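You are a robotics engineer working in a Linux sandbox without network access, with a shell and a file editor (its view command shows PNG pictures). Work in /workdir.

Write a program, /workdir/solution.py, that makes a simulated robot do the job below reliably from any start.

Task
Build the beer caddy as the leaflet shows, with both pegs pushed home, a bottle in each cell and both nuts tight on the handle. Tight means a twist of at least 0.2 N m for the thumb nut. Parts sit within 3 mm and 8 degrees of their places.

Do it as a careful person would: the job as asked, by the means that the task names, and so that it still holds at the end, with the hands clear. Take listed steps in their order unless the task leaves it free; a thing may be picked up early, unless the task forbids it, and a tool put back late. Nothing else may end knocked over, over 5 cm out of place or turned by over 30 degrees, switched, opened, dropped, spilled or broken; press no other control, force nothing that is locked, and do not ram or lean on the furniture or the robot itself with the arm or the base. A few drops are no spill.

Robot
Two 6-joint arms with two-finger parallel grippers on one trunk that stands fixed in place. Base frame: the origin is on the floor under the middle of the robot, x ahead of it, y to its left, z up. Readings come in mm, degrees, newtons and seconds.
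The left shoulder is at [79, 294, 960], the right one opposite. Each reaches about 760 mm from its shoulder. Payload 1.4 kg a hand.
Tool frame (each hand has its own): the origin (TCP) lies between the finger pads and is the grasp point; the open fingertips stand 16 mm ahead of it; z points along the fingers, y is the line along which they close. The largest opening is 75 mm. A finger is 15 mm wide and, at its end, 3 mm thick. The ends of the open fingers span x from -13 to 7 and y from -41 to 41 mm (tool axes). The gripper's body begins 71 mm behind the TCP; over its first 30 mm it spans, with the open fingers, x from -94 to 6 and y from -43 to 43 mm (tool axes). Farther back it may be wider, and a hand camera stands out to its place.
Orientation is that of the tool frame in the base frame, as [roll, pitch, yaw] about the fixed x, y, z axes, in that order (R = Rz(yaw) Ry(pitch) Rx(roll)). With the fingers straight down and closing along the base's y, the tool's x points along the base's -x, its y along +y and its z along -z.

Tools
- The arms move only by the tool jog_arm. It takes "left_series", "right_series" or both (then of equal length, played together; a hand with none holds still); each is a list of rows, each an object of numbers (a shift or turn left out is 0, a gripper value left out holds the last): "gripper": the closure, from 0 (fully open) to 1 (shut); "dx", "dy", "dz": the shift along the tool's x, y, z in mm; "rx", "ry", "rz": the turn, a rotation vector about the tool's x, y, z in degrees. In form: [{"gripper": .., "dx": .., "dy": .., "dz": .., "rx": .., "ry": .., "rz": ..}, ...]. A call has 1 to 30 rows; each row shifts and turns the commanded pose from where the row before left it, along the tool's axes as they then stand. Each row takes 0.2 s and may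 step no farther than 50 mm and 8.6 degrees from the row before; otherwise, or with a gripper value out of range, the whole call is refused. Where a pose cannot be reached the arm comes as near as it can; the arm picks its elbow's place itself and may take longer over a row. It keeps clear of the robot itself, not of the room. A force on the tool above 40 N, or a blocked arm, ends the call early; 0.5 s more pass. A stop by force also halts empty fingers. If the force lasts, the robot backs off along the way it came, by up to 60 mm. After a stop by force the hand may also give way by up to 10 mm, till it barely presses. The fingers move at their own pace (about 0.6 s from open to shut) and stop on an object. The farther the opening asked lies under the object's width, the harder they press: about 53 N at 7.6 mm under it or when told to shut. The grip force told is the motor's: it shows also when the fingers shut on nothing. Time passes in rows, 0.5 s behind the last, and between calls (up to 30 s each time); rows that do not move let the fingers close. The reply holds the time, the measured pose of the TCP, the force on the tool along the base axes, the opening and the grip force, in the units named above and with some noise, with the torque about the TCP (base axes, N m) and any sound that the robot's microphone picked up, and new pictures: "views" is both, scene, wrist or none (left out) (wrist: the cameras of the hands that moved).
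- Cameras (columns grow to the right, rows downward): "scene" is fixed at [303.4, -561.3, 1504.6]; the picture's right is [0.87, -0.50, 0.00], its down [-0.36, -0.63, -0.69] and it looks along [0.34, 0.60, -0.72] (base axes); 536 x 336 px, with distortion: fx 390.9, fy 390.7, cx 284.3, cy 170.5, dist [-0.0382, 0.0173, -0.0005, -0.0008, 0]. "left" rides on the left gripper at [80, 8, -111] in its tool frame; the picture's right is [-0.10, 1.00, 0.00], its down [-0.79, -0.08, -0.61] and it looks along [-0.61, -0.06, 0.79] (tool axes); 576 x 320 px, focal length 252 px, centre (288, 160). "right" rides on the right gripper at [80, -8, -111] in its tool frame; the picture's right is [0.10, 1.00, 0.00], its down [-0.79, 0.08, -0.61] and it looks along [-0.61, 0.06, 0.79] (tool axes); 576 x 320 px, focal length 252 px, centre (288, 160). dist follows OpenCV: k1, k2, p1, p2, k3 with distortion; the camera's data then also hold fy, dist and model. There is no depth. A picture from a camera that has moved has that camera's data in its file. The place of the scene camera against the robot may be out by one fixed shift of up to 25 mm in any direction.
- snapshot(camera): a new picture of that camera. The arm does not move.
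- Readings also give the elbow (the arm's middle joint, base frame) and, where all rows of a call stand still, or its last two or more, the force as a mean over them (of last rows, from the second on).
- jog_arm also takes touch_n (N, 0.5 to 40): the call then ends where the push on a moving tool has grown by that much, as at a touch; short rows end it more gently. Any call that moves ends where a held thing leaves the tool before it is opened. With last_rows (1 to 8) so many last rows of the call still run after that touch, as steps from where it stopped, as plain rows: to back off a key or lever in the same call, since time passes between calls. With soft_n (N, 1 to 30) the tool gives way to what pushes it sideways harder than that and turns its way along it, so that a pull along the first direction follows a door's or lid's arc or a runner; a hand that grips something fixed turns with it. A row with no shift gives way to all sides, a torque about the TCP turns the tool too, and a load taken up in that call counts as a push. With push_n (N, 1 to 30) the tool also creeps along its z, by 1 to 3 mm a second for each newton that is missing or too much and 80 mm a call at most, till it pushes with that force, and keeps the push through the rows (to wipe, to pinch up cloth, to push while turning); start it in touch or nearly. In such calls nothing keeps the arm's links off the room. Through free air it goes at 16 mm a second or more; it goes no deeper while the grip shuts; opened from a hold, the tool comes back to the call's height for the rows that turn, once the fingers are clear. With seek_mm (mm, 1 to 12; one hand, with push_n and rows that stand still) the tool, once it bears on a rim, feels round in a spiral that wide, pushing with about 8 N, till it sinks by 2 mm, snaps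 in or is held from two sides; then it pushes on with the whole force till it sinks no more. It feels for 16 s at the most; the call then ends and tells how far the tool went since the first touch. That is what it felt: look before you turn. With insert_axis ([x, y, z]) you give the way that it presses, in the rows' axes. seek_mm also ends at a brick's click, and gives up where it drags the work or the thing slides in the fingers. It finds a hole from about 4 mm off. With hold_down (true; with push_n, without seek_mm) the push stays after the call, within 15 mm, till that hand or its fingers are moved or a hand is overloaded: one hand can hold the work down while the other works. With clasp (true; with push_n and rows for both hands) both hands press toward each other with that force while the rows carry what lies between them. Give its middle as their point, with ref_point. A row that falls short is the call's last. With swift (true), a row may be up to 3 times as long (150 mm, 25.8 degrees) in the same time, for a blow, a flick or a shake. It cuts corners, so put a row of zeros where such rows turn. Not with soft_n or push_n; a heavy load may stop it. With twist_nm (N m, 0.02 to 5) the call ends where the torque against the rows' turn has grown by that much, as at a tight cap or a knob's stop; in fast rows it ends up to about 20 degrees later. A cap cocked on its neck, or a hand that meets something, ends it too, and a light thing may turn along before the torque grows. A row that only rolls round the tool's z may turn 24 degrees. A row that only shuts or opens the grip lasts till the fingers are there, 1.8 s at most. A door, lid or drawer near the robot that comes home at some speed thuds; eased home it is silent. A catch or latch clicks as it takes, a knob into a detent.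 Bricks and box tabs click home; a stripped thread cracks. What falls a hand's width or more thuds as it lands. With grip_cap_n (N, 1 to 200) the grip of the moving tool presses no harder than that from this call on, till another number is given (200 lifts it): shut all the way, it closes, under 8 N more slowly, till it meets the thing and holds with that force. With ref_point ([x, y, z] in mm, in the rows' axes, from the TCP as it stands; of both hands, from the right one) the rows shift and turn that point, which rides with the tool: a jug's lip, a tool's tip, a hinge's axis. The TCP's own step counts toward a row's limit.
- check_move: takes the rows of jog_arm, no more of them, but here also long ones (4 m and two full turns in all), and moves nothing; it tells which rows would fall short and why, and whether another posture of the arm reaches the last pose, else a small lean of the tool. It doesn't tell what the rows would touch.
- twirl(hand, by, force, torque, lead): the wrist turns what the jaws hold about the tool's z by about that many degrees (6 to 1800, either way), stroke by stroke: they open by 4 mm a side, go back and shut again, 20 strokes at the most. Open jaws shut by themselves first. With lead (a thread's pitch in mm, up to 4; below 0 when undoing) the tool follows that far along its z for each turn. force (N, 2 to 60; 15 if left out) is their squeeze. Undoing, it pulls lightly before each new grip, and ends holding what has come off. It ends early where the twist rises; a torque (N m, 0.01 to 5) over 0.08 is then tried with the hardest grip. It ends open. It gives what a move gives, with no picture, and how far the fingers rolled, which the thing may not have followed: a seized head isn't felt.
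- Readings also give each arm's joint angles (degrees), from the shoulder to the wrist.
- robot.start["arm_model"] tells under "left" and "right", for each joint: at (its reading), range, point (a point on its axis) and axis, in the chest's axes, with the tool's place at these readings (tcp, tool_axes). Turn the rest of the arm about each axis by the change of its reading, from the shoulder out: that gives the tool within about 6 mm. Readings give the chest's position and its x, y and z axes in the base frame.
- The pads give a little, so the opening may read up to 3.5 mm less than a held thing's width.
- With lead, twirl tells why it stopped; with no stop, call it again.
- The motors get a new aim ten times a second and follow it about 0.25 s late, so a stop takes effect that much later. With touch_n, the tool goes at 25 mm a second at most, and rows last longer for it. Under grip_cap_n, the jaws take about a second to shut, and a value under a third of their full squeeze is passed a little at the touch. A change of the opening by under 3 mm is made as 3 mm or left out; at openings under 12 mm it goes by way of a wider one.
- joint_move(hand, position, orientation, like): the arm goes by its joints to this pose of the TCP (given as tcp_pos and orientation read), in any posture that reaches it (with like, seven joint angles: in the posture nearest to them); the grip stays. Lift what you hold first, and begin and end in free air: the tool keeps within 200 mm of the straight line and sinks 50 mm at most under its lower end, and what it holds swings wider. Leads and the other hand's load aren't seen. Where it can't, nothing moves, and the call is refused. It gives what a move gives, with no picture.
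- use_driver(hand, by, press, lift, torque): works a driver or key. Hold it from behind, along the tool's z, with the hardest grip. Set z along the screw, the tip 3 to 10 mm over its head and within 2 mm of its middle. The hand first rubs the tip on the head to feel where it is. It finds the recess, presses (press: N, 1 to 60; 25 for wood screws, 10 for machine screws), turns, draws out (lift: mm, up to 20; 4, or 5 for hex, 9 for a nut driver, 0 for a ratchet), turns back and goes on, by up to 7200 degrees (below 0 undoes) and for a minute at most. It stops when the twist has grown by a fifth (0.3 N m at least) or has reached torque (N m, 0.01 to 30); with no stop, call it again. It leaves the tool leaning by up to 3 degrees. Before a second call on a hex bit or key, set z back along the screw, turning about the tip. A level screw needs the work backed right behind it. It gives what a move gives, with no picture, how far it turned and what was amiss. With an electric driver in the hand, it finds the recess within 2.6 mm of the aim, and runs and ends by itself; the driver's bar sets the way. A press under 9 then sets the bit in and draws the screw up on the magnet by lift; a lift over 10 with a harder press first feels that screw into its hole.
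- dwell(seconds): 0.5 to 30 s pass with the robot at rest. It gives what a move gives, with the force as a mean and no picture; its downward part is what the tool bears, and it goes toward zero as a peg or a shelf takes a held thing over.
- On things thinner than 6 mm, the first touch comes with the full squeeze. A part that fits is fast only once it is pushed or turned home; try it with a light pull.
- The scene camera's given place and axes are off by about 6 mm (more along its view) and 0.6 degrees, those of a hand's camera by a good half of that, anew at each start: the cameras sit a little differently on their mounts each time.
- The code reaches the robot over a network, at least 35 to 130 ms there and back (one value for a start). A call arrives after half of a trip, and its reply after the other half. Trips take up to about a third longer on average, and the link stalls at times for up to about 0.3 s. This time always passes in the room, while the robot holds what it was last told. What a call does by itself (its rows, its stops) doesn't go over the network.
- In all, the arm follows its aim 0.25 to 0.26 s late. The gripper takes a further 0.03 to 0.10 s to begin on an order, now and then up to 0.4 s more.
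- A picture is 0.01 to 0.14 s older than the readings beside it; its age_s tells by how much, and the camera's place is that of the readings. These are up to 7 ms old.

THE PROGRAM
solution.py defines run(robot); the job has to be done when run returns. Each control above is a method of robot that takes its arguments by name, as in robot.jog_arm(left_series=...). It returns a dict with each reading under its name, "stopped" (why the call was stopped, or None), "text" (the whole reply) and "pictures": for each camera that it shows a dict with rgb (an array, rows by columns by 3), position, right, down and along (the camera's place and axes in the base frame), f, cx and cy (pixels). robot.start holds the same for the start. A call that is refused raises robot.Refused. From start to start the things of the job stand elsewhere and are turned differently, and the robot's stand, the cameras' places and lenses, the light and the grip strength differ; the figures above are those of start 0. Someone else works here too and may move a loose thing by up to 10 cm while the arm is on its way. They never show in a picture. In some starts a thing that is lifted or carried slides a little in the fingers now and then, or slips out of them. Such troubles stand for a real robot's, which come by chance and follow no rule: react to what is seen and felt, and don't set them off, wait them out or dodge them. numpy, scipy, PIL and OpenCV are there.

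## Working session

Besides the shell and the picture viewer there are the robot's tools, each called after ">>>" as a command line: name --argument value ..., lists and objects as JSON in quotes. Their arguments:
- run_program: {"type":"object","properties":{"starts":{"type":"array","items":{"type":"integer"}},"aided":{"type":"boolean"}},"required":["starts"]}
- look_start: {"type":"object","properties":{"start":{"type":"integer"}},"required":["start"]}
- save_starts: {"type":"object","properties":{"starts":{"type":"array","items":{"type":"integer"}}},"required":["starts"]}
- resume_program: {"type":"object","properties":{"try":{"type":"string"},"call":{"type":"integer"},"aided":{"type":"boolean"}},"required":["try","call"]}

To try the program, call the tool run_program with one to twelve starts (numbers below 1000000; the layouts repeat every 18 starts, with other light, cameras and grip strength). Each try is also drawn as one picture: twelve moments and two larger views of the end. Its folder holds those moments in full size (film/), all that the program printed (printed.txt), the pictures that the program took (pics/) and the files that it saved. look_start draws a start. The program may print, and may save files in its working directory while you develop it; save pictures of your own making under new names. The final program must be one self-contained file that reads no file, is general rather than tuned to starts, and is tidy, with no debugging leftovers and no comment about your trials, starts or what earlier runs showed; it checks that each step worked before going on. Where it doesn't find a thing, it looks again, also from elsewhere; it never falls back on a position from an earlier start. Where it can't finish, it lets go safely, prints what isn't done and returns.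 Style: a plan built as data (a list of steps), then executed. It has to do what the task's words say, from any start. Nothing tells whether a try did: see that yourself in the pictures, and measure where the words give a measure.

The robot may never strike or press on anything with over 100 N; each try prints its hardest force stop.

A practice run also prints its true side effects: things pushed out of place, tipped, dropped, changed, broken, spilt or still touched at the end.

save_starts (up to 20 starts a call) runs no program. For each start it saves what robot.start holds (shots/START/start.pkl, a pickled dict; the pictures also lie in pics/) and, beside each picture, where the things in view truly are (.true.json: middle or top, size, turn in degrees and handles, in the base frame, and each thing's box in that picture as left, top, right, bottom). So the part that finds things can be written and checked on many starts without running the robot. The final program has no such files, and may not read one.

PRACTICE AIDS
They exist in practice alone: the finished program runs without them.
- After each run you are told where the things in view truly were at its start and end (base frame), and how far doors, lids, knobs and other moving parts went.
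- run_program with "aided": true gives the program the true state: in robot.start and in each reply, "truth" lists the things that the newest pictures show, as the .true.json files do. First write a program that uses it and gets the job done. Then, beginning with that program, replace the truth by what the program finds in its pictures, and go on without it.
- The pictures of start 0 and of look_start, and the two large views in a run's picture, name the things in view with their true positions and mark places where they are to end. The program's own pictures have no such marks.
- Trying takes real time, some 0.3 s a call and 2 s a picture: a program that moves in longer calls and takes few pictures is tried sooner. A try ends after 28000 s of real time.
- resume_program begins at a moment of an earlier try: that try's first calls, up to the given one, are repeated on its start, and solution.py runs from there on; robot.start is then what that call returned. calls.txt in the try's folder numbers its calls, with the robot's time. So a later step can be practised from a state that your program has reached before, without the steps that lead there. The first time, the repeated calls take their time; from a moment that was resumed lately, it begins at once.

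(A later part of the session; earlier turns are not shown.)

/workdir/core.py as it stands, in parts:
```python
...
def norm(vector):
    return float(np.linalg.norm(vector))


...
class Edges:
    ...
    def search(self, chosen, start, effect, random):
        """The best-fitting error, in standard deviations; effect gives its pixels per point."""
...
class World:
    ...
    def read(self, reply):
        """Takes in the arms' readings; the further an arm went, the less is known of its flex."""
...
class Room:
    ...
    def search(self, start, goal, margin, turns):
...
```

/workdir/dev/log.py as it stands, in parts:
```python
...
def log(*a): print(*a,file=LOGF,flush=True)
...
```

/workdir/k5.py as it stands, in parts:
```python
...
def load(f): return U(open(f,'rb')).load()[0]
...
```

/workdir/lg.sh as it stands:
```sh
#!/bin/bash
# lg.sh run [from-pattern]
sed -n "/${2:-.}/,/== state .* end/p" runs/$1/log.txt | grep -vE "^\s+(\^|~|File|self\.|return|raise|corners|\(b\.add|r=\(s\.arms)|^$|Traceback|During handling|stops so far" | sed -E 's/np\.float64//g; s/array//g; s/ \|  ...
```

>>> run_program --starts '[19,40,41,42,43,44]'

```text
start 19: the program ran to its end; ended at 1769 s after 839 calls; force stops 0; side effects: cd peg1 is still touched; picture: runs/042_start19/film.png
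truly, at the start (base frame, mm): caddy floor middle [647.0, 84.0, 752.0], turned -75.0 degrees; end board middle [645.0, 372.0, 862.0], turned -90.0 degrees; locking peg middle [511.0, -90.0, 749.0], turned -111.0 degrees; side slat middle [410.0, 320.0, 780.0], turned -90.0 degrees; end board middle [645.0, 308.0, 862.0], turned 90.0 degrees; locking peg middle [449.0, 14.0, 749.0], turned -89.0 degrees; side slat middle [462.0, 320.0, 780.0], turned -90.0 degrees; notched divider middle [465.0, -205.0, 780.0], turned 0.0 degrees; forked divider middle [514.0, 320.0, 776.0], turned -90.0 degrees; handle bar middle [501.0, 106.0, 748.0], turned -89.0 degrees; stubby bottle middle [689.0, -102.0, 824.0], turned -46.0 degrees; stubby bottle middle [594.0, -101.0, 824.0], turned 37.0 degrees; stubby bottle middle [405.0, -110.0, 824.0], turned 89.0 degrees; stubby bottle middle [600.0, -209.0, 824.0], turned -105.0 degrees; thumb nut middle [447.0, 204.0, 747.0], turned -86.0 degrees; thumb nut middle [371.0, 63.0, 747.0], turned -31.0 degrees
truly, at the end (base frame, mm): caddy floor middle [529.0, 25.0, 752.0], turned -91.0 degrees; end board middle [530.0, 91.0, 863.0], turned -91.0 degrees; locking peg middle [528.0, -61.0, 754.0], turned -7.0 degrees; side slat middle [410.0, 320.0, 780.0], turned -90.0 degrees; end board middle [528.0, -41.0, 862.0], turned 89.0 degrees; locking peg middle [598.0, -77.0, 806.0], turned 88.0 degrees; side slat middle [462.0, 320.0, 780.0], turned -90.0 degrees; notched divider middle [465.0, -205.0, 780.0], turned 0.0 degrees; forked divider middle [514.0, 320.0, 776.0], turned -90.0 degrees; handle bar middle [487.0, 448.0, 748.0], turned 9.0 degrees; stubby bottle middle [632.0, 448.0, 824.0], turned 57.0 degrees; stubby bottle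 middle [730.0, -207.0, 824.0], turned 25.0 degrees; stubby bottle middle [670.0, 232.0, 824.0], turned 128.0 degrees; stubby bottle middle [745.0, 14.0, 824.0], turned -81.0 degrees; thumb nut middle [447.0, 204.0, 747.0], turned -86.0 degrees; thumb nut middle [371.0, 63.0, 747.0], turned -31.0 degrees
1: a part has slipped out of the fingers
3: the peg is not where it was
3: the arm can't take that pose from this posture
3: the peg is not seen at its place
3: the peg is not where it was
3: the right arm has no free way
3: the right hand can't bring the peg to its place as it holds it
3: the peg is not where it was
4: not found: peg
4: the peg has been moved
4: there is no place to which the peg can be moved
4: the right arm has no free way
4: the right hand can't bring the peg to its place as it holds it
4: the right hand can't bring the peg to its place as it holds it
4: the right arm has no free way
4: the right hand can't bring the peg to its place as it holds it
GAVE UP at 4
real 1886 cpu 338

start 40: the program ran to its end; ended at 2264 s after 1384 calls; force stops 0; side effects: none; picture: runs/042_start40/film.png
truly, at the start (base frame, mm): caddy floor middle [449.0, 117.0, 752.0], turned -98.0 degrees; end board middle [545.0, 372.0, 862.0], turned -90.0 degrees; locking peg middle [299.0, 26.0, 749.0], turned -123.0 degrees; side slat middle [310.0, 320.0, 780.0], turned -90.0 degrees; end board middle [545.0, 308.0, 862.0], turned 90.0 degrees; locking peg middle [309.0, -75.0, 749.0], turned -93.0 degrees; side slat middle [362.0, 320.0, 780.0], turned -90.0 degrees; notched divider middle [365.0, -205.0, 780.0], turned 0.0 degrees; forked divider middle [414.0, 320.0, 776.0], turned -90.0 degrees; handle bar middle [271.0, -219.0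, 748.0], turned -89.0 degrees; stubby bottle middle [621.0, 115.0, 824.0], turned 10.0 degrees; stubby bottle middle [621.0, -67.0, 824.0], turned -50.0 degrees; stubby bottle middle [515.0, -244.0, 824.0], turned 151.0 degrees; stubby bottle middle [502.0, -56.0, 824.0], turned 178.0 degrees; thumb nut middle [440.0, -155.0, 747.0], turned 151.0 degrees; thumb nut middle [420.0, -19.0, 747.0], turned -131.0 degrees
truly, at the end (base frame, mm): caddy floor middle [385.0, 54.0, 752.0], turned -59.0 degrees; end board middle [351.0, 111.0, 862.0], turned -59.0 degrees; locking peg middle [341.0, 127.0, 754.0], turned 128.0 degrees; side slat middle [330.0, 21.0, 800.0], turned 121.0 degrees; end board middle [419.0, -2.0, 862.0], turned 121.0 degrees; locking peg middle [428.0, -18.0, 754.0], turned -170.0 degrees; side slat middle [440.0, 87.0, 800.0], turned 121.0 degrees; handle bar middle [384.0, 55.0, 957.0], turned -59.0 degrees; stubby bottle middle [373.0, 13.0, 848.0], turned -13.0 degrees; stubby bottle middle [341.0, 63.0, 848.0], turned -65.0 degrees; stubby bottle middle [427.0, 45.0, 848.0], turned 127.0 degrees; stubby bottle middle [394.0, 97.0, 848.0], turned -117.0 degrees; thumb nut middle [419.0, -2.0, 972.0], turned -39.0 degrees; thumb nut middle [351.0, 111.0, 972.0], turned 157.0 degrees; white hose middle [335.0, -396.0, 744.0]; red hose middle [440.0, -396.0, 744.0]
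3: stopped in row 7 (left hand): the held thing left the tool
16: stopped in row 6 (left hand): the held thing left the tool
17: stopped in row 6 (right hand): the held thing left the tool
23: the peg sits badly
real 2780 cpu 251

start 41: the program ran to its end; ended at 1967 s after 1195 calls; force stops 0; side effects: none; picture: runs/042_start41/film.png
truly, at the start (base frame, mm): caddy floor middle [493.0, 26.0, 752.0], turned 6.0 degrees; end board middle [495.0, 322.0, 862.0], turned -90.0 degrees; locking peg middle [361.0, -168.0, 749.0], turned -93.0 degrees; side slat middle [260.0, 270.0, 780.0], turned -90.0 degrees; end board middle [495.0, 258.0, 862.0], turned 90.0 degrees; locking peg middle [302.0, -178.0, 749.0], turned -65.0 degrees; side slat middle [312.0, 270.0, 780.0], turned -90.0 degrees; notched divider middle [315.0, -255.0, 780.0], turned 0.0 degrees; forked divider middle [364.0, 270.0, 776.0], turned -90.0 degrees; handle bar middle [326.0, 17.0, 748.0], turned -70.0 degrees; stubby bottle middle [552.0, -110.0, 824.0], turned 85.0 degrees; stubby bottle middle [550.0, -218.0, 824.0], turned -106.0 degrees; stubby bottle middle [448.0, -114.0, 824.0], turned 88.0 degrees; stubby bottle middle [438.0, -200.0, 824.0], turned 61.0 degrees; thumb nut middle [462.0, 192.0, 747.0], turned 103.0 degrees; thumb nut middle [239.0, 45.0, 747.0], turned -110.0 degrees
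truly, at the end (base frame, mm): caddy floor middle [393.0, 41.0, 752.0], turned 123.0 degrees; end board middle [357.0, 96.0, 863.0], turned -57.0 degrees; locking peg middle [347.0, 111.0, 754.0], turned 112.0 degrees; side slat middle [339.0, 6.0, 800.0], turned -57.0 degrees; end board middle [429.0, -14.0, 863.0], turned 123.0 degrees; locking peg middle [439.0, -30.0, 754.0], turned 42.0 degrees; side slat middle [447.0, 76.0, 800.0], turned -57.0 degrees; notched divider middle [393.0, 41.0, 792.0], turned 33.0 degrees; handle bar middle [393.0, 41.0, 957.0], turned -56.0 degrees; stubby bottle middle [383.0, -5.0, 848.0], turned 55.0 degrees; stubby bottle middle [403.0, 85.0, 848.0], turned -75.0 degrees; stubby bottle middle [435.0, 33.0, 848.0], turned 80.0 degrees; stubby bottle middle [350.0, 49.0, 848.0], turned 105.0 degrees; thumb nut middle [429.0, -14.0, 972.0], turned 36.0 degrees; thumb nut middle [357.0, 96.0, 972.0], turned -94.0 degrees; white hose middle [285.0, -446.0, 744.0]
real 2380 cpu 198

start 42: the program ran to its end; ended at 2106 s after 1363 calls; force stops 0; side effects: none; picture: runs/042_start42/film.png
truly, at the start (base frame, mm): caddy floor middle [599.0, -48.0, 752.0], turned -91.0 degrees; end board middle [645.0, 272.0, 862.0], turned -90.0 degrees; locking peg middle [546.0, -201.0, 749.0], turned -105.0 degrees; side slat middle [410.0, 220.0, 780.0], turned -90.0 degrees; end board middle [645.0, 208.0, 862.0], turned 90.0 degrees; locking peg middle [485.0, -221.0, 749.0], turned -67.0 degrees; side slat middle [462.0, 220.0, 780.0], turned -90.0 degrees; notched divider middle [465.0, -305.0, 780.0], turned 0.0 degrees; forked divider middle [514.0, 220.0, 776.0], turned -90.0 degrees; handle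 bar middle [471.0, 22.0, 748.0], turned 102.0 degrees; stubby bottle middle [710.0, -188.0, 824.0], turned 90.0 degrees; stubby bottle middle [736.0, -71.0, 824.0], turned 11.0 degrees; stubby bottle middle [627.0, -282.0, 824.0], turned 27.0 degrees; stubby bottle middle [405.0, -195.0, 824.0], turned 124.0 degrees; thumb nut middle [484.0, -396.0, 747.0], turned 67.0 degrees; thumb nut middle [446.0, -105.0, 747.0], turned 68.0 degrees
truly, at the end (base frame, mm): caddy floor middle [439.0, -7.0, 752.0], turned -67.0 degrees; end board middle [413.0, 53.0, 862.0], turned -67.0 degrees; locking peg middle [405.0, 70.0, 754.0], turned 84.0 degrees; end board middle [465.0, -67.0, 862.0], turned 113.0 degrees; locking peg middle [473.0, -84.0, 754.0], turned 71.0 degrees; side slat middle [380.0, -32.0, 800.0], turned -66.0 degrees; handle bar middle [439.0, -7.0, 957.0], turned 113.0 degrees; stubby bottle middle [423.0, -47.0, 848.0], turned 59.0 degrees; stubby bottle middle [397.0, 10.0, 848.0], turned 30.0 degrees; stubby bottle middle [457.0, 34.0, 848.0], turned 105.0 degrees; stubby bottle middle [480.0, -22.0, 848.0], turned 108.0 degrees; thumb nut middle [413.0, 53.0, 972.0], turned 75.0 degrees; thumb nut middle [465.0, -67.0, 972.0], turned 33.0 degrees; white hose middle [435.0, -496.0, 744.0]; red hose middle [540.0, -496.0, 744.0]; hose plug middle [407.0, -627.0, 748.0], turned 3.0 degrees
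0: the handle has been moved
real 2681 cpu 212

start 43: the program ran to its end; ended at 2063 s after 1282 calls; force stops 0; side effects: none; picture: runs/042_start43/film.png
truly, at the start (base frame, mm): caddy floor middle [476.0, 120.0, 752.0], turned 83.0 degrees; end board middle [495.0, 422.0, 862.0], turned -90.0 degrees; locking peg middle [271.0, 57.0, 749.0], turned -103.0 degrees; side slat middle [260.0, 370.0, 780.0], turned -90.0 degrees; end board middle [495.0, 358.0, 862.0], turned 90.0 degrees; locking peg middle [268.0, -63.0, 749.0], turned -54.0 degrees; side slat middle [312.0, 370.0, 780.0], turned -90.0 degrees; notched divider middle [315.0, -155.0, 780.0], turned 0.0 degrees; forked divider middle [364.0, 370.0, 776.0], turned -90.0 degrees; handle bar middle [506.0, 282.0, 748.0], turned 18.0 degrees; stubby bottle middle [299.0, 180.0, 824.0], turned 9.0 degrees; stubby bottle middle [259.0, -205.0, 824.0], turned -94.0 degrees; stubby bottle middle [558.0, -161.0, 824.0], turned -78.0 degrees; stubby bottle middle [515.0, -43.0, 824.0], turned -9.0 degrees; thumb nut middle [351.0, 31.0, 747.0], turned -45.0 degrees; thumb nut middle [403.0, -19.0, 747.0], turned -4.0 degrees
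truly, at the end (base frame, mm): caddy floor middle [392.0, 54.0, 752.0], turned 122.0 degrees; end board middle [358.0, 109.0, 862.0], turned -58.0 degrees; locking peg middle [348.0, 126.0, 754.0], turned 99.0 degrees; side slat middle [338.0, 20.0, 800.0], turned 122.0 degrees; end board middle [427.0, -2.0, 862.0], turned 122.0 degrees; locking peg middle [437.0, -18.0, 754.0], turned 135.0 degrees; side slat middle [447.0, 88.0, 800.0], turned 122.0 degrees; notched divider middle [392.0, 54.0, 792.0], turned 32.0 degrees; handle bar middle [392.0, 54.0, 957.0], turned -59.0 degrees; stubby bottle middle [350.0, 64.0, 848.0], turned 25.0 degrees; stubby bottle middle [402.0, 98.0, 848.0], turned -49.0 degrees; stubby bottle middle [381.0, 11.0, 848.0], turned -17.0 degrees; stubby bottle middle [436.0, 46.0, 848.0], turned -51.0 degrees; thumb nut middle [358.0, 109.0, 972.0], turned 21.0 degrees; thumb nut middle [427.0, -2.0, 972.0], turned -28.0 degrees; white hose middle [285.0, -346.0, 744.0]
real 2669 cpu 245

start 44: the program ran to its end; ended at 2104 s after 1314 calls; force stops 0; side effects: none; picture: runs/042_start44/film.png
truly, at the start (base frame, mm): caddy floor middle [478.0, 12.0, 752.0], turned 89.0 degrees; end board middle [545.0, 272.0, 862.0], turned -90.0 degrees; locking peg middle [409.0, -142.0, 749.0], turned -85.0 degrees; side slat middle [310.0, 220.0, 780.0], turned -90.0 degrees; end board middle [545.0, 208.0, 862.0], turned 90.0 degrees; locking peg middle [368.0, -243.0, 749.0], turned -95.0 degrees; side slat middle [362.0, 220.0, 780.0], turned -90.0 degrees; notched divider middle [365.0, -305.0, 780.0], turned 0.0 degrees; forked divider middle [414.0, 220.0, 776.0], turned -90.0 degrees; handle bar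 middle [307.0, -163.0, 748.0], turned 106.0 degrees; stubby bottle middle [589.0, -200.0, 824.0], turned 139.0 degrees; stubby bottle middle [577.0, -313.0, 824.0], turned -108.0 degrees; stubby bottle middle [476.0, -210.0, 824.0], turned -9.0 degrees; stubby bottle middle [488.0, -339.0, 824.0], turned 170.0 degrees; thumb nut middle [623.0, -98.0, 747.0], turned 26.0 degrees; thumb nut middle [340.0, -352.0, 747.0], turned 17.0 degrees
truly, at the end (base frame, mm): caddy floor middle [378.0, -15.0, 752.0], turned 118.0 degrees; end board middle [347.0, 43.0, 862.0], turned -62.0 degrees; locking peg middle [339.0, 60.0, 754.0], turned 115.0 degrees; side slat middle [435.0, 15.0, 800.0], turned -62.0 degrees; end board middle [409.0, -73.0, 862.0], turned 118.0 degrees; locking peg middle [418.0, -90.0, 754.0], turned 34.0 degrees; side slat middle [321.0, -45.0, 800.0], turned -62.0 degrees; notched divider middle [378.0, -15.0, 792.0], turned 28.0 degrees; handle bar middle [378.0, -14.0, 957.0], turned 118.0 degrees; stubby bottle middle [392.0, 28.0, 848.0], turned -111.0 degrees; stubby bottle middle [366.0, -58.0, 848.0], turned -119.0 degrees; stubby bottle middle [334.0, -2.0, 848.0], turned 35.0 degrees; stubby bottle middle [421.0, -26.0, 848.0], turned 172.0 degrees; thumb nut middle [348.0, 43.0, 972.0], turned 36.0 degrees; thumb nut middle [409.0, -73.0, 972.0], turned 85.0 degrees; white hose middle [335.0, -496.0, 744.0]
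3: stopped in row 11 (right hand): the arm was blocked
real 2658 cpu 217
```

```bash
cd /workdir; ls runs/042_start40 | grep -v "^[wos][0-9]"; for s in 40 41 42 43 44; do echo == $s; W=110 ./lg.sh 042_start$s "step 9 True" | grep -E "sits peg|push_home|step (10|11|21|22|23) " ; done; cat /tmp/m_a.txt | tail -n +10 | cut -c1-420
```

```text
calls.pkl
calls.txt
film
film.png
log.txt
pics
printed.txt
solution.py
== 40
 sits peg [ 0. 0. 0.59 19.98] [-1.04 -0.08 0.18] [10.07 -1.08 0.15]
 sits peg [ 0.85 15.53 0.62 35. ] [-0.83 -0.44 -0.53] [12.98 0.52 0.33]
 sits peg [ 0.68 15.62 0.62 45.14] [-0.71 -0.41 -0.78] [13.84 0.63 -0.28]
[435 802s] push_home ('right', ([-84.83, 0. , 14. ]))
 sits peg [ 0. 0. 0.74 29.89] [ 1.7 0.04 -0.1 ] [ 2.77 -0.81 0.18]
== state 450 t=829.8 step 10 True
 sits peg [ 0.64 12.87 0. 0. ] [-0.05 -0.19 -0.45] [9.41 1.28 0.16]
 sits peg [ 0.65 25.15 0. 0. ] [ 0.25 -0.13 -0.09] [ 8.39 0.7 -0.04]
 sits peg [ 0.6 38.14 0. 0. ] [ 0.92 -0.16 -0.31] [9.68 0.24 0.46]
[460 844s] push_home ('left', ([84.25, 0. , 14. ]))
 sits peg [ 0.61 23.84 0. 0. ] [ 0.72 -0.18 -0.4 ] [-1.94 0.87 -0.28]
== state 475 t=869.5 step 11 True
== state 1292 t=2081.3 step 21 True
 sits peg [0 0 0 0] [0.1 0. 0.21] [ 2.94 -1.24 0.24]
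 sits peg [ 0. 0. 0.55 33.55] [-0.78 0.09 -0.29] [11.27 -0.49 -0.12]
 sits peg [ 0. 0. 0.68 28.55] [-1.86 -0.09 0.16] [15.28 -0.25 0.56]
[1302 2110s] push_home ('right', ([-85.86, 0. , 14. ]))
 sits peg [ 0. 0. 0.7 24.67] [-0.04 0.2 -0.06] [ 1.1 -0.2 -0.23]
== state 1315 t=2134.5 step 22 True
 sits peg [0 0 0 0] [-0.07 0.2 -0.42] [-4.65 1.67 0.06]
 sits peg [ 0.63 30.21 0.45 24.99] [ 0.73 0.4 -0.14] [-15.79 0.32 0.55]
 sits peg [ 0.49 33.33 0.49 17.54] [ 0.61 0.28 -0.57] [-9.99 0.97 0.55]
[1326 2166s] push_home ('left', ([84.73, 0. , 14. ]))
 sits peg [ 0.59 27.73 0. 0. ] [ 1.04 0.21 -0.34] [-11.29 0.69 -0.4 ]
 sits peg [ 0.65 33.87 0.61 30.11] [-0. 0.52 -0.65] [-9.52 1.08 0.06]
 sits peg [ 0.66 30.62 0.46 20.76] [ 0.33 0.57 -0.29] [-16.94 0.24 0.75]
 sits peg [ 0.69 30.95 0.48 21.13] [ 0.29 0.62 -0.21] [-16.38 0.18 0.8 ]
 sits peg [ 0.49 35.43 0.45 24.32] [ 0.7 -0.03 -0.38] [-9.95 0.56 0.28]
 sits peg [ 0.52 28.6 0.5 22.89] [ 0.53 0.46 -0.57] [-9.49 0.63 0.6 ]
[1361 2231s] push_home ('left', ([84.29, 0. , 14. ]))
 sits peg [ 0.6 24.18 0. 0. ] [ 0.25 0.04 -0.42] [-1.33 0.88 0.05]
== state 1377 t=2257.8 step 23 True
== 41
 sits peg [ 0. 0. 0.71 11.47] [-0.29 -0.06 -0.37] [-7.66 -1.19 -0.08]
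 sits peg [ 0.71 15.26 0.56 33.28] [-0.79 0.02 -0.36] [-4.39 0.62 0.39]
== state 434 t=829.2 step 10 True
 sits peg [0 0 0 0] [ 0.27 0.37 -0.02] [ 2.22 1.68 -0.95]
 sits peg [ 0.65 31.97 0. 0. ] [ 0.99 0.02 -0.05] [-0.15 0.09 -0.04]
== state 440 t=840.0 step 11 True
== state 1155 t=1876.0 step 21 True
 sits peg [0 0 0 0] [-0.27 -0.12 -0.59] [-7.06 0.34 0.53]
 sits peg [ 0.78 21.51 0.33 37.51] [-1.02 0.04 -0.03] [ 5.6 -0.58 -0.13]
== state 1162 t=1902.6 step 22 True
 sits peg [0 0 0 0] [ 1.21 -0.18 -0.81] [ 6.84 0.24 -0.13]
 sits peg [ 0.6 22.08 0. 0. ] [ 1.17 0.24 -0.42] [9.9 0.5 0. ]
 sits peg [ 0.46 26.73 0.52 22.99] [ 1.11 -0.25 -0.7 ] [ 9.53 0.88 -0.34]
[1174 1936s] push_home ('left', ([85.17, 0. , 14. ]))
 sits peg [ 0.58 23.19 0. 0. ] [ 1.15 -0.02 -0.39] [-0.02 0.76 0.03]
== state 1189 t=1961.4 step 23 True
== 42
 sits peg [0. 0. 0.77 8.26] [-0.11 0.37 -0. ] [ 9.99 -1.32 -0.1 ]
 sits peg [ 0. 0. 0.58 29.86] [-0.72 0.16 -0.45] [10.85 -1.18 -0.1 ]
 sits peg [ 0. 0. 0.54 33.8 ] [-0.74 -0.19 0.38] [2.8 0.05 0.19]
== state 485 t=822.1 step 10 True
 sits peg [ 0.58 15.08 0. 0. ] [ 5.05 0.16 -0.16] [-7.52 0.87 0.21]
 sits peg [ 0.46 30.93 0. 0. ] [ 3.9 0.19 -0.27] [16.33 0.44 0.32]
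 sits peg [ 0.59 33.14 0. 0. ] [ 4.32 0.43 -0.54] [-11.58 1.12 0.42]
[495 846s] push_home ('left', ([88.32, 0. , 14. ]))
 sits peg [ 0.55 24.43 0. 0. ] [ 1.32 0.14 -0.34] [0.46 0.76 0.12]
== state 510 t=871.3 step 11 True
== state 1304 t=1977.1 step 21 True
 sits peg [0 0 0 0] [-0.48 0.21 0.71] [ 3.2 -0.34 0.85]
 sits peg [ 0.63 26.06 0.66 24.02] [-2. -0.06 0.18] [11.19 -0.44 -0.58]
 sits peg [ 0.8 11.34 0.67 40.07] [-1.08 0.56 -0.79] [10.69 0.66 -0.1 ]
[1315 2010s] push_home ('right', ([-85.08, 0. , 14. ]))
 sits peg [ 0.77 10.14 0.73 17.9 ] [ 0.38 0.07 -0.22] [-0.18 -0.71 -0.01]
== state 1331 t=2036.3 step 22 True
 sits peg [0 0 0 0] [-0.68 -0.19 -0.45] [ 2.21 1.58 -0.39]
 sits peg [ 0.53 35.35 0.82 4.72] [ 0.89 0.24 -0.41] [11.25 0.26 -0.41]
 sits peg [ 0.43 20.25 0. 0. ] [9.1 0. 0. ] [0. 0. 0.]
[1342 2074s] push_home ('left', ([84.89, 0. , 14. ]))
 sits peg [ 0.53 24.93 0. 0. ] [ 1.03 0.18 -0.39] [-0.6 0.86 0.26]
== state 1355 t=2095.9 step 23 True
== 43
 sits peg [ 0. 0. 0.68 13.1 ] [-3.28 -0.09 0.1 ] [ 9.58 -1.56 0.23]
 sits peg [ 0. 0. 0.71 33.39] [-3.24 -0.06 -0.03] [19.66 -0.06 0.07]
 sits peg [ 0.78 17.13 0.68 24.02] [-3.7 -0.31 -0.25] [ 8.25 -0.79 0.54]
[451 868s] push_home ('right', ([-87.7, -0. , 14. ]))
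 sits peg [ 0. 0. 0.83 22. ] [ 0.37 -0.27 -0.13] [-1.92 -0.73 0.25]
== state 464 t=891.6 step 10 True
 sits peg [ 0.68 15.64 0. 0. ] [-0.23 -0.22 -0.31] [9.18 1.43 0.09]
 sits peg [ 0.47 28.63 0.74 21.47] [ 0.56 -0.02 -0.34] [-10.11 0.38 -0.01]
 sits peg [ 0.41 30.23 0.54 26.54] [ 0.65 0.26 -0.37] [ 9.56 -0.14 -0.38]
[474 913s] push_home ('left', ([83.77, 0. , 14. ]))
 sits peg [ 0.58 23.52 0. 0. ] [ 0.77 -0.15 -0.39] [ 0.09 0.87 -0.06]
== state 489 t=939.0 step 11 True
== state 1224 t=1957.2 step 21 True
 sits peg [0 0 0 0] [ 0.2 -0.22 -0.54] [-2.52 -1.23 0.5 ]
 sits peg [ 0. 0. 0.71 29.16] [-1.06 0.09 -0.26] [10.31 -1.02 0.15]
 sits peg [ 0. 0. 0.66 27.25] [-0.73 0.17 -0.26] [11.49 -0.78 -0.35]
[1234 1978s] push_home ('right', ([-85.06, 0. , 14. ]))
 sits peg [ 0. 0. 0.88 14.81] [-1.37 -0.11 -0.19] [ 0.51 -0.13 0.09]
== state 1248 t=2008.8 step 22 True
 sits peg [0 0 0 0] [-0.83 -0.22 -0.62] [-3.2 1.89 0.27]
 sits peg [ 0.48 32.35 0. 0. ] [ 0.96 0.16 -0.33] [-9.34 0.52 0.45]
 sits peg [ 0.45 28.86 0.81 9.16] [0.81 0.42 0.34] [-19.16 -0.31 0.67]
[1258 2030s] push_home ('left', ([84.81, 0. , 14. ]))
 sits peg [ 0.49 23.76 0. 0. ] [ 0.61 -0.06 -0.4 ] [0.11 0.83 0.01]
== state 1275 t=2056.8 step 23 True
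== 44
 sits peg [0 0 0 0] [-0.37 0.06 -0.14] [ 1.72 -1.35 0.21]
 sits peg [ 0. 0. 0.71 36.65] [-1.18 0.01 0.01] [15.68 -0.18 1.06]
 sits peg [ 0.88 10.93 0.78 23.44] [-1.09 0.14 -0.16] [14.85 -0.01 0.07]
[509 954s] push_home ('right', ([-85.09, 0. , 14. ]))
 sits peg [ 0. 0. 0.86 31.13] [ 0.01 -0.36 -0.1 ] [-2.21 -0.43 0.39]
== state 524 t=984.1 step 10 True
 sits peg [ 0.74 11.89 0. 0. ] [-0.2 -0. -0.1] [-3.22 2.1 -0.13]
== state 526 t=984.1 step 11 True
== state 1276 t=2028.5 step 21 True
 sits peg [0 0 0 0] [ 0.07 -0.32 -0.43] [-1.94 -0.71 0.39]
 sits peg [ 0.8 6.65 0.55 28.42] [-0.51 -0.12 -0.33] [ 2.64 -0.68 -0.09]
== state 1282 t=2045.5 step 22 True
 sits peg [ 0.72 10. 0. 0. ] [0.6 0.21 0.04] [-7.98 3.22 -1.19]
 sits peg [ 0.71 35.18 0. 0. ] [ 1.03 -0.04 -0.38] [-17.43 0.4 0.21]
 sits peg [ 0.54 22.86 0. 0. ] [ 1.41 -0.17 -0.29] [-7.35 0.65 -0.38]
[1293 2073s] push_home ('left', ([84.6, 0. , 14. ]))
 sits peg [ 0.55 24.01 0. 0. ] [ 0.63 0.13 -0.38] [-0.55 0.78 0.12]
== state 1306 t=2094.5 step 23 True
9 199s cpu, 1182s sim l:b l:peg r:h r:floor @564,53,89 l:end l:end l:b r:peg r:b r:peg l:peg l:peg l:nut l:end @435,51,121 l:slat l:slat r:notched l:forked r:peg l:peg l:b r:b l:b r:b r:b r:h r:h l:h l:nut l:nut | 10: no way was found to bring the peg to its place; 10: no way was found to bring the peg to its place; 10: no way was found to bring the peg to its place; 
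10 169s cpu, 1047s sim l:floor @461,141,96 l:end l:end l:b l:b l:b r:peg r:peg l:peg l:h l:end @381,80,121 l:slat l:slat r:notched l:forked r:peg l:peg l:b l:b l:b r:b l:h l:nut l:nut | 
11 126s cpu, 997s sim l:nut r:floor @524,13,85 l:end l:end r:peg l:b r:b r:peg l:h l:peg l:end @396,15,120 l:slat l:slat r:notched l:forked r:peg l:peg l:b r:b r:b r:b l:h r:nut l:nut | 
12 191s cpu, 1101s sim l:peg l:floor @544,128,89 l:end l:end l:peg r:b l:b r:peg l:peg l:peg l:b l:nut l:end @417,57,122 l:slat l:slat l:b r:notched l:forked r:peg l:peg l:b l:b l:b r:b l:h l:nut r:nut | 10: no way was found to bring the peg to its place; 
13 127s cpu, 1026s sim l:b l:h r:floor @531,-7,84 l:end l:end l:b r:b r:nut r:peg r:peg l:peg r:end @351,-31,115 l:slat l:slat r:notched l:forked r:peg l:peg l:b r:b r:b r:b l:h r:nut r:nut | 
14 86s cpu, 1032s sim l:floor @490,42,82 l:end l:end r:b r:peg l:b r:peg r:peg l:b l:peg l:h l:end @390,8,123 l:slat l:slat r:notched l:forked r:peg l:peg l:b r:b l:b r:b l:h r:nut r:nut | 
15 114s cpu, 1070s sim l:floor @503,-42,81 l:end l:end r:peg r:b l:b r:peg r:peg l:b l:peg l:b r:nut r:end @356,-35,116 l:slat l:slat r:notched l:forked r:peg l:peg l:b l:b l:b r:b l:h l:h r:nut r:nut | 
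16 114s cpu, 1051s sim l:floor @511,125,88 l:end l:end l:b r:b r:peg r:peg l:peg l:h l:nut l:end @378,31,117 l:slat l:slat r:notched l:forked r:b r:peg l:peg l:b r:b l:b r:b l:h l:nut l:nut | 10: no way was found to bring the peg to its place; 
17 88s cpu, 981s sim l:floor @490,97,90 l:end l:end l:b l:b r:peg l:peg l:h l:end @389,32,117 l:slat l:slat r:notched l:forked r:b r:peg l:peg l:b r:b l:b r:b l:h r:nut l:nut | 
```

```bash
cd /workdir && W=150 ./lg.sh 042_start19 "step 2 True" | grep -E "grasp|sits peg|press|== state|TROUBLE|slide|push_home|lead_in|set_down|STOP|watch" | cut -c1-140 | head -90
```

```text
== state 116 t=187.9 step 2 True
[118 188s] grasp ('left', 'peg', ([ 507., -100., 749.]), (8.4))
[130 209s] set_down (([644., 448., 749.]), -60)
[139 229s] grasp ('right', 'peg', ([447., 5., 749.]), (8.8))
[147 244s] set_down (([419., 1., 749.]), 111)
[155 254s] grasp ('left', 'bottle', ([ 400., -118., 740.]), (2.3))
[165 280s] set_down (([681., 217., 740.]), -7)
[174 301s] grasp ('right', 'bottle', ([ 589., -114., 740.]), (6.4))
[182 320s] set_down (([ 719., -224., 740.]), 18)
[191 339s] grasp ('right', 'bottle', ([ 593., -222., 740.]), (7.3))
[201 357s] set_down (([732., -11., 740.]), 39)
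[210 373s] grasp ('right', 'peg', ([417., -1., 749.]), (2.9))
TROUBLE 3 Changed('the peg is not where it was') add>bring>take>grasp>confirm
== state 213 t=382.6 trouble 3
[228 408s] grasp ('right', 'bottle', ([ 683., -118., 740.]), (2.2))
[238 427s] set_down (([397., -99., 740.]), 61)
[246 439s] grasp ('right', 'peg', ([480., -71., 749.]), (4.3))
[255 455s] set_down (([ 632., -233., 749.]), -45)
[264 474s] grasp ('right', 'peg', ([ 631., -232., 749.]), (3.1))
 before watch togo 55.3 off [ 0. 2.6 -1.3] turn [ 0.2 -0.1 0. ] sd [1.5 2.19 2.91 2.08 0.46 0.48]
 after watch togo 57.0 off [ 0. 1.9 -1.1] turn [ 0.3 0.1 -0.3] sd [0.33 0.12 0.21 0.26 0.31 0.32]
 lead_in [1 1 1] left togo 41.5 off [ 0. -4.1 3.9] turn [-0.7 0.1 -0.2] sd [0.77 0.61 0.87 1. 0.35 0.35]
 press 293 rows 4 goal 37.5 f 0.5 -> togo 33.5 off [ 0. -4.9 2.8] turn [-0.8 -0.9 0.1] F [1.7 0. 1.8]
 press 294 rows 5 goal 25.5 f 0.5 -> togo 22.4 off [ 0. -1.4 2.8] turn [-0.5 -0.4 0.2] F [-3.9 -2.1 0.7]
 press 295 rows 5 goal 14.0 f 0.5 -> togo 20.5 off [ 0. -5.1 3.2] turn [-0.1 0.1 -0.8] F [-2.2 -4.1 1.8]
 press 296 rows 22 goal 18.5 f 1.3 -> togo 17.4 off [ 0. -4.8 5. ] turn [-0.9 -0. 0.1] F [-2.1 -1.1 -0.7]
 press 298 rows 22 goal 19.4 f 1.6 -> togo 20.1 off [ 0. -6.5 9.4] turn [-1. -0.6 -0.3] F [-1.4 -3.3 -1.1]
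 press 300 rows 22 goal 18.7 f 1.9 -> togo 17.6 off [ 0. -6.3 11.3] turn [-1. -1.1 -0.1] F [ 2.8 -2.3 0.6]
 press 302 rows 22 goal 18.5 f 2.2 -> togo 14.3 off [ 0. -6.4 11.9] turn [-1.6 -1.2 0.2] F [ 3.5 0. -0.3]
 press 304 rows 22 goal 18.0 f 2.5 -> togo 7.6 off [ 0. -16.6 38.5] turn [-4.7 -3. 0.4] F [-1. -1.3 1.3]
 press 306 rows 5 goal 7.0 f 0.5 -> togo 17.4 off [ 0. 3.1 10.3] turn [ 1.6 -1.3 -1.4] F [ 1.6 -3.9 6.5]
TROUBLE 3 NoWay("the arm can't take that pose from this posture") add>bring>fit>lead_in>lead_in>press>press>send>send
== state 309 t=558.5 trouble 3
 sits peg [ 0.16 28.62 0.05 25.3 ] [-20.12 0. -0. ] [0. 0. 0.]
 sits peg [ 0.12 27.26 0.17 20.96] [-1.1 0. 0. ] [0. 0. 0.]
 sits peg [ 0.23 42.3 0.04 39.62] [-9.1 0. 0. ] [0. 0. 0.]
TROUBLE 3 Changed('the peg is not seen at its place') add>sits
== state 324 t=578.6 trouble 3
[351 637s] grasp ('left', 'peg', ([645., 448., 749.]), (7.8))
[361 652s] set_down (([422., 10., 749.]), -140)
[370 670s] grasp ('right', 'peg', ([423., 8., 749.]), (12.0))
[381 691s] set_down (([ 494., -139., 749.]), -51)
[392 715s] grasp ('left', 'bottle', ([ 397., -108., 740.]), (2.2))
[402 736s] set_down (([643., 434., 741.]), 11)
[411 753s] grasp ('right', 'peg', ([570., -27., 749.]), (3.1))
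TROUBLE 3 Changed('the peg is not where it was') add>bring>prepare>park>take>grasp>confirm
== state 413 t=759.7 trouble 3
[439 814s] grasp ('right', 'peg', ([ 494., -139., 749.]), (3.4))
TROUBLE 3 NoWay('the right arm has no free way') add>bring>fit>reach>travel>way
== state 450 t=838.9 trouble 3
TROUBLE 3 NoWay("the right hand can't bring the peg to its place as it holds it") add>bring>fit>best_way
== state 453 t=846.4 trouble 3
[455 846s] set_down (([ 410., -127., 749.]), -56)
[467 863s] grasp ('right', 'peg', ([567., -24., 749.]), (4.7))
TROUBLE 3 Changed('the peg is not where it was') add>bring>take>grasp>confirm
== state 469 t=867.7 trouble 3
[494 921s] grasp ('right', 'peg', ([ 409., -123., 749.]), (6.7))
 before watch togo 56.9 off [ 0. 2. -0.8] turn [ 1.7 -1.6 0.1] sd [1.4 2.06 2.83 2.08 0.49 0.31]
 after watch togo 58.3 off [-0. 4.5 -6. ] turn [1.7 1.9 0.3] sd [0.8 0.15 0.24 0.39 0.42 0.28]
 lead_in [1 1 1] left togo 38.9 off [ 0. -6.5 12. ] turn [-1.4 -0.2 -0.1] sd [0.8 0.49 0.5 0.21 0.38 0.28]
 press 524 rows 4 goal 34.9 f 0.5 -> togo 36.3 off [ 0. -3.4 1.5] turn [-0.2 -0.5 -0.2] F [-3.9 -2.4 1. ]
 press 525 rows 5 goal 28.3 f 0.5 -> togo 35.9 off [ 0. -4.4 4.2] turn [-0.4 0.4 -0.1] F [-2.1 -2.7 -0.4]
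 press 526 rows 22 goal 33.9 f 1.3 -> togo 27.5 off [ 0. 4.6 -0. ] turn [ 1. -0.3 0.7] F [ 0. -0.3 -1.1]
 press 528 rows 5 goal 18.4 f 0.5 -> togo 19.0 off [ 0. 0.7 -2. ] turn [ 0.4 -0.3 0.4] F [-3.9 -0.2 0. ]
 press 529 rows 8 goal 3.0 f 0.5 -> togo 10.3 off [ 0. 0.7 -1.6] turn [ 1. -0. -0.3] F [-2. -2.1 1.4]
 press 530 rows 4 goal 6.3 f 0.5 -> togo 8.9 off [ 0. 0.5 -1.9] turn [ 0.7 0.2 -0.1] F [-3.2 -2.3 2. ]
 press 531 rows 22 goal 6.9 f 1.3 -> togo 5.4 off [ 0. 1.9 -0.7] turn [0.4 1.4 0.3] F [-0.7 -0.8 -1. ]
 press 533 rows 22 goal 7.0 f 1.6 -> togo 6.2 off [0. 2.6 0.8] turn [ 1. 0.3 -0. ] F [-0.6 -0.8 -1.1]
 press 535 rows 5 goal -1.5 f 0.5 -> togo -1.0 off [-0. 1.4 -1.4] turn [ 0.7 -0.1 0.2] F [-3.4 -2.5 1. ]
 press 536 rows 3 goal -0.5 f 2.0 -> togo -1.2 off [0. 0.8 0.2] turn [ 0.5 -0.1 0.3] F [ 1.6 -2.1 -1.2]
 sits peg [ 0.72 12.28 0.65 15.74] [-0.13 0.08 -0.21] [ 0.58 -0.28 -0.29]
== state 542 t=1028.5 step 3 True
TROUBLE 4 Trouble('not found: peg') add>bring>prepare>find
== state 650 t=1317.6 trouble 4
[727 1532s] slide (([523., 1., 740.]), 85)
[727 1532s] grasp ('left', 'end board', ([557., 144., 744.]), (0.9))
[801 1710s] grasp ('right', 'peg', ([591., -74., 749.]), (3.9))
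TROUBLE 4 Changed('the peg has been moved') add>bring>prepare>park>take>grasp
== state 803 t=1715.9 trouble 4
TROUBLE 4 NoWay('there is no place to which the peg can be moved') add>bring>prepare>park
== state 810 t=1723.0 trouble 4
[814 1723s] grasp ('right', 'peg', ([592., -70., 749.]), (5.3))
[825 1744s] set_down (([ 407., -153., 748.]), -29)
TROUBLE 4 NoWay('the right arm has no free way') add>bring>prepare>park>set_down>reach>travel>way
== state 827 t=1750.7 trouble 4
TROUBLE 4 NoWay("the right hand can't bring the peg to its place as it holds it") add>bring>fit>best_way
== state 829 t=1750.7 trouble 4
TROUBLE 4 NoWay("the right hand can't bring the peg to its place as it holds it") add>bring>fit>best_way
== state 831 t=1750.7 trouble 4
[833 1751s] set_down (([ 414., -135., 748.]), -30)
```

```bash
cd /workdir && W=170 ./lg.sh 042_start19 "\[264 474s\] grasp" | head -42; python - <<'EOF'
import pickle,numpy as np
np.set_printoptions(precision=1,suppress=True,linewidth=200)
for c in pickle.load(open('/workdir/runs/042_start19/calls.pkl','rb')):
    if 284<c['n']<297 and 'right' in c['aims']: print(c['n'],c['aims']['right'][-1],c['after']['right'],np.array(c['reply']['right_joint angles']))
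EOF
```

```text
[264 474s] grasp ('right', 'peg', ([ 631., -232., 749.]), (3.1))
 look 266 right 0.1s peg:0.73/23
 look 268 right 0.1s peg:0.58/22
 move 269 right rows 5 err [3.6 1. 0.1] [ 0. -0.2 0.2] F [-0.1 0.1 0.9] w 36.0
 look 274 right 0.1s peg:0.73/24
[274 485s] fit ('right', 'peg')
 before watch togo 55.3 off [ 0. 2.6 -1.3] turn [ 0.2 -0.1 0. ] sd [1.5 2.19 2.91 2.08 0.46 0.48]
 look 277 right 0.1s peg:0.69/24
 look 279 left 0.1s peg:0.62/34
 look 281 left 0.1s peg:0.69/38
 look 283 left 0.1s end bo:0.17/7 peg:0.69/29
 look 285 left 0.2s peg:0.51/38 peg:0.60/8
 after watch togo 57.0 off [ 0. 1.9 -1.1] turn [ 0.3 0.1 -0.3] sd [0.33 0.12 0.21 0.26 0.31 0.32]
 move 286 right rows 4 err [ 1.1 0.4 -3.4] [-0. -0. 0.1] F [ 0.7 -0.8 -0.1] w 17.0
 look 287 left 0.2s peg:0.47/24 peg:0.58/8
 move 288 right rows 4 err [6.8 1.2 1.7] [ 0.2 -1.1 -0.1] F [-4.9 -1. 1. ] w 17.0
 look 289 left 0.1s peg:0.55/18 peg:0.58/8
 move 290 right rows 5 err [ 1.3 -3. -1.9] [-0.4 0.1 -0.3] F [-0.6 -1.3 0.1] w 17.0
 move 291 right rows 2 err [5.7 1.3 8.7] [-0. -1.3 0. ] F [ 1.2 -0.4 0. ] w 17.0
 move 292 right rows 4 err [ 3.8 -1.1 4.1] [-0. -0.7 -0.2] F [3.5 0.5 0.8] w 17.0
 lead_in [1 1 1] left togo 41.5 off [ 0. -4.1 3.9] turn [-0.7 0.1 -0.2] sd [0.77 0.61 0.87 1. 0.35 0.35]
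 press 293 rows 4 goal 37.5 f 0.5 -> togo 33.5 off [ 0. -4.9 2.8] turn [-0.8 -0.9 0.1] F [1.7 0. 1.8]
 press 294 rows 5 goal 25.5 f 0.5 -> togo 22.4 off [ 0. -1.4 2.8] turn [-0.5 -0.4 0.2] F [-3.9 -2.1 0.7]
 press 295 rows 5 goal 14.0 f 0.5 -> togo 20.5 off [ 0. -5.1 3.2] turn [-0.1 0.1 -0.8] F [-2.2 -4.1 1.8]
 press 296 rows 22 goal 18.5 f 1.3 -> togo 17.4 off [ 0. -4.8 5. ] turn [-0.9 -0. 0.1] F [-2.1 -1.1 -0.7]
 look 297 left 0.3s peg:0.47/15 peg:0.56/8
 press 298 rows 22 goal 19.4 f 1.6 -> togo 20.1 off [ 0. -6.5 9.4] turn [-1. -0.6 -0.3] F [-1.4 -3.3 -1.1]
 look 299 left 0.2s peg:0.48/14 peg:0.56/9
 press 300 rows 22 goal 18.7 f 1.9 -> togo 17.6 off [ 0. -6.3 11.3] turn [-1. -1.1 -0.1] F [ 2.8 -2.3 0.6]
 look 301 left 0.2s peg:0.52/15 peg:0.57/9
 press 302 rows 22 goal 18.5 f 2.2 -> togo 14.3 off [ 0. -6.4 11.9] turn [-1.6 -1.2 0.2] F [ 3.5 0. -0.3]
 look 303 left 0.2s peg:0.57/18 peg:0.59/9
 press 304 rows 22 goal 18.0 f 2.5 -> togo 7.6 off [ 0. -16.6 38.5] turn [-4.7 -3. 0.4] F [-1. -1.3 1.3]
 look 305 left 0.2s peg:0.03/10 peg:0.58/9
 press 306 rows 5 goal 7.0 f 0.5 -> togo 17.4 off [ 0. 3.1 10.3] turn [ 1.6 -1.3 -1.4] F [ 1.6 -3.9 6.5]
 NOTE 307 right hand out of reach, approached as far as the arm can row 7 (row 7: the arm can't take that pose from this posture; short by 6.0 mm and 1.0 degrees)
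TROUBLE 3 NoWay("the arm can't take that pose from this posture") add>bring>fit>lead_in>lead_in>press>press>send>send
== state 309 t=558.5 trouble 3
recover peg
[309 558s] leave ('right', 'peg')
 move 310 right rows 1 err [2.6 0.2 5.6] [ 0.4 -0.7 0. ] F [ 2. -0.1 2. ] w 17.0
 look 312 left 0.1s peg:0.16/20 peg:0.54/9
286 [ 14.8  77.8  33.3  59.4  49.1 -73.6] [ 14.5  78.   32.   60.4  48.7 -74.1] [ 14.5  78.1   0.   31.8  60.5  48.7 -74.1]
288 [ 15.4  78.4  31.7  59.8  49.3 -72.8] [ 15.   79.6  27.6  61.6  48.9 -73.3] [ 15.   79.2   0.   28.3  61.2  49.  -73.2]
290 [ 15.9  75.6  31.4  60.8  47.8 -72.1] [ 15.3  77.8  29.7  62.   48.5 -72.7] [ 15.3  77.8   0.   29.7  62.   48.6 -72.6]
291 [ 15.9  75.6  31.5  60.8  47.8 -72.5] [ 15.6  77.6  27.9  62.6  48.6 -72.7] [ 15.6  77.4   0.   28.2  62.5  48.6 -72.6]
292 [ 15.4  75.6  31.5  60.8  47.8 -72.1] [ 15.4  77.2  29.7  61.7  48.5 -72.6] [ 15.4  77.3   0.   29.6  61.7  48.5 -72.6]
293 [ 16.4  78.   30.5  60.5  47.4 -71.7] [ 15.9  78.4  28.1  61.6  47.5 -72.1] [ 15.9  78.3   0.   28.3  61.4  47.5 -72. ]
294 [ 17.6  78.5  29.5  59.8  48.5 -70.1] [ 17.2  77.5  29.7  60.1  48.1 -70.5] [ 17.2  77.5   0.   29.6  60.2  48.1 -70.5]
295 [ 18.8  79.2  28.1  59.4  48.7 -68.5] [ 17.5  79.6  25.1  62.   48.8 -68.9] [ 17.5  79.6   0.   25.1  62.   48.8 -68.9]
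296 [ 18.6  76.5  29.6  59.2  47.9 -69.9] [ 17.8  79.3  25.4  61.8  48.8 -69.8] [ 17.8  79.3   0.   25.5  61.8  48.8 -69.7]
```

```bash
cd /workdir && ls runs/042_start19/o02[89]*.jpg runs/042_start19/o030*.jpg | tr '\n' ' '; cat sh2.py
```

```text
runs/042_start19/o0281.jpg runs/042_start19/o0283.jpg runs/042_start19/o0285.jpg runs/042_start19/o0287.jpg runs/042_start19/o0289.jpg runs/042_start19/o0297.jpg runs/042_start19/o0299.jpg runs/042_start19/o0301.jpg runs/042_start19/o0303.jpg runs/042_start19/o0305.jpg from tr import *
import sys
cols=int(sys.argv[1]); size={1:(864,480),2:(864,480),3:(576,320),4:(432,240)}[cols]; ims=[]
for a in sys.argv[2:]:
    d,ns=a.split(':')
    for n in map(int,ns.split(',')):
        im=cv2.resize(cv2.imread(f'runs/{d}/o{n:04d}.jpg'),size,interpolation=cv2.INTER_AREA); cv2.putText(im,d[4:].replace('start','s')+' '+str(n),(4,18),0,0.6,(0,255,255),2); ims.append(im)
sheet(ims,cols,'v/a.png')
```

```bash
cd /workdir && cat > u18.py <<'EOF'
import pickle,numpy as np,glob,re,sys
rows=[]
for d in sorted(glob.glob('runs/039*')+glob.glob('runs/04[0-9]*')):
    try: calls=pickle.load(open(d+'/calls.pkl','rb'))
    except Exception: continue
    by={c['n']:c for c in calls}; L=open(d+'/log.txt').read().split('\n'); kind=None
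    for i,l in enumerate(L):
        m=re.search(r"\] fit \('(\w+)', '([\w ]+)'",l)
        if m: hand,kind=m[1],m[2]
        m=re.search(r'lead_in .* togo (\S+) off \[([^\]]*)\]',l)
        if m:
            off=np.linalg.norm(np.array(m[2].split(),float)); n=0; first=None
            for x in L[i+1:]:
                p=re.search(r'press (\d+)',x)
                if p: n+=1; first=first or int(p[1]); last=int(p[1])
                if re.search('leave|TROUBLE|watch',x): break
            if first in by and last in by: rows.append((kind,hand,min(by[first]['aims'][hand][0][2],by[last]['aims'][hand][-1][2]),off,n,d))
for lo,hi in((0,30),(30,34),(34,38),(38,42),(42,46),(46,50),(50,60),(60,200)):
    r=[x for x in rows if lo<=x[2]<hi]
    if r: print(lo,hi,len(r),'off med %.1f p90 %.1f'%(np.median([x[3] for x in r]),np.percentile([x[3] for x in r],90)),'presses med %.0f p90 %.0f'%(np.median([x[4] for x in r]),np.percentile([x[4] for x in r],90)),{k:sum(x[0]==k for x in r) for k in set(x[0] for x in r)})
print([(x[5][5:],x[1][0],round(x[2]),round(x[3],1),x[4]) for x in rows if x[0]=='peg' and x[5]>'runs/041'])
EOF
python u18.py | sed 's/np.float64//g'; cat k3.py
```

```text
0 30 2 off med 3.9 p90 5.3 presses med 7 p90 9 {'peg': 2}
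30 34 3 off med 8.0 p90 12.5 presses med 10 p90 10 {'peg': 3}
34 38 2 off med 3.6 p90 4.6 presses med 6 p90 7 {'peg': 2}
38 42 1 off med 4.0 p90 4.0 presses med 5 p90 5 {'peg': 1}
46 50 3 off med 1.9 p90 5.3 presses med 3 p90 13 {'peg': 3}
50 60 37 off med 1.6 p90 3.4 presses med 7 p90 9 {'notched divider': 4, 'nut': 4, 'slat': 5, 'bottle': 1, 'end board': 5, 'peg': 15, 'forked divider': 3}
60 200 255 off med 1.2 p90 3.4 presses med 6 p90 10 {'notched divider': 8, 'nut': 16, 'slat': 21, 'bottle': 40, 'end board': 59, 'peg': 92, 'forked divider': 9, 'handle': 10}
[('041_start20', 'r', 81, (1.2), 5), ('041_start20', 'l', 70, (0.9), 6), ('041_start31', 'r', 73, (1.4), 5), ('041_start31', 'l', 64, (3.6), 8), ('042_start19', 'r', 13, (5.7), 9), ('042_start19', 'r', 31, (13.6), 10), ('042_start40', 'r', 66, (0.9), 5), ('042_start40', 'l', 72, (0.3), 5), ('042_start41', 'r', 104, (0.5), 5), ('042_start41', 'l', 74, (0.8), 5), ('042_start42', 'r', 65, (3.5), 5), ('042_start42', 'l', 40, (4.0), 5), ('042_start43', 'r', 94, (0.4), 5), ('042_start43', 'l', 78, (0.9), 5), ('042_start44', 'r', 98, (1.1), 5), ('042_start44', 'l', 87, (1.4), 5)]
from mock import *
import sys,pickle
good={**pickle.load(open('k2_0.pkl','rb')),**pickle.load(open('k2_1.pkl','rb'))}
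seats=[*BOARD_SEATS,*SLAT_SEATS,NOTCHED_SEAT,FORKED_SEAT,*BOTTLE_SEATS,HANDLE_SEAT,*NUT_SEATS]
def strokes(w,site):
    out=''
    for seat in NUT_SEATS:
        place=apply(site,seat.pose[:3,3]); best=(0,0,'')
        for hand in HANDS:
            for cost,grip in HANDLING['nut'].grips:
                n=0
                for turn in range(180,-181,-10):
                    tool=flat(*place,turn)@grip
                    n=n+1 if min(joint_room(w.joints_to(hand,t)) for t in(raised(tool,-7),backed(tool,25)))>4.5 else 0
                    best=max(best,(min(n,14),-round(180-tilt_of(grip)),hand[0]))
        out+=' %d,%d%s'%best
    return out
for s in eval(sys.argv[1]):
    b=make(s,Builder); w=b.world; fl=b.floor; w.margin=4; rack=tuple(w.bench[:2,3].round()); print(s,rack)
    near=max(w.bench[0,3]+WORKTOP[0,0]+85,350)
    G=[g for g in good[rack] if g[0]>=near-5]; rnd=np.random.default_rng(0)
    for i in sorted(rnd.permutation(len(G))[:22],key=lambda i:(G[i][2],G[i][0])):
        x,y,yaw,ok=G[i]; site=flat(x,y,BENCH_Z,yaw)
        row=' '.join((m[0].hand[0]+'%.1f'%m[0].cost if m else ' -- ') for m in rehearse(w,fl,site,seats))
        print(' ',x,int(y-rack[1]),yaw,' '.join('%d:%.1f'%o for o in ok),row,strokes(w,site),flush=True)
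```

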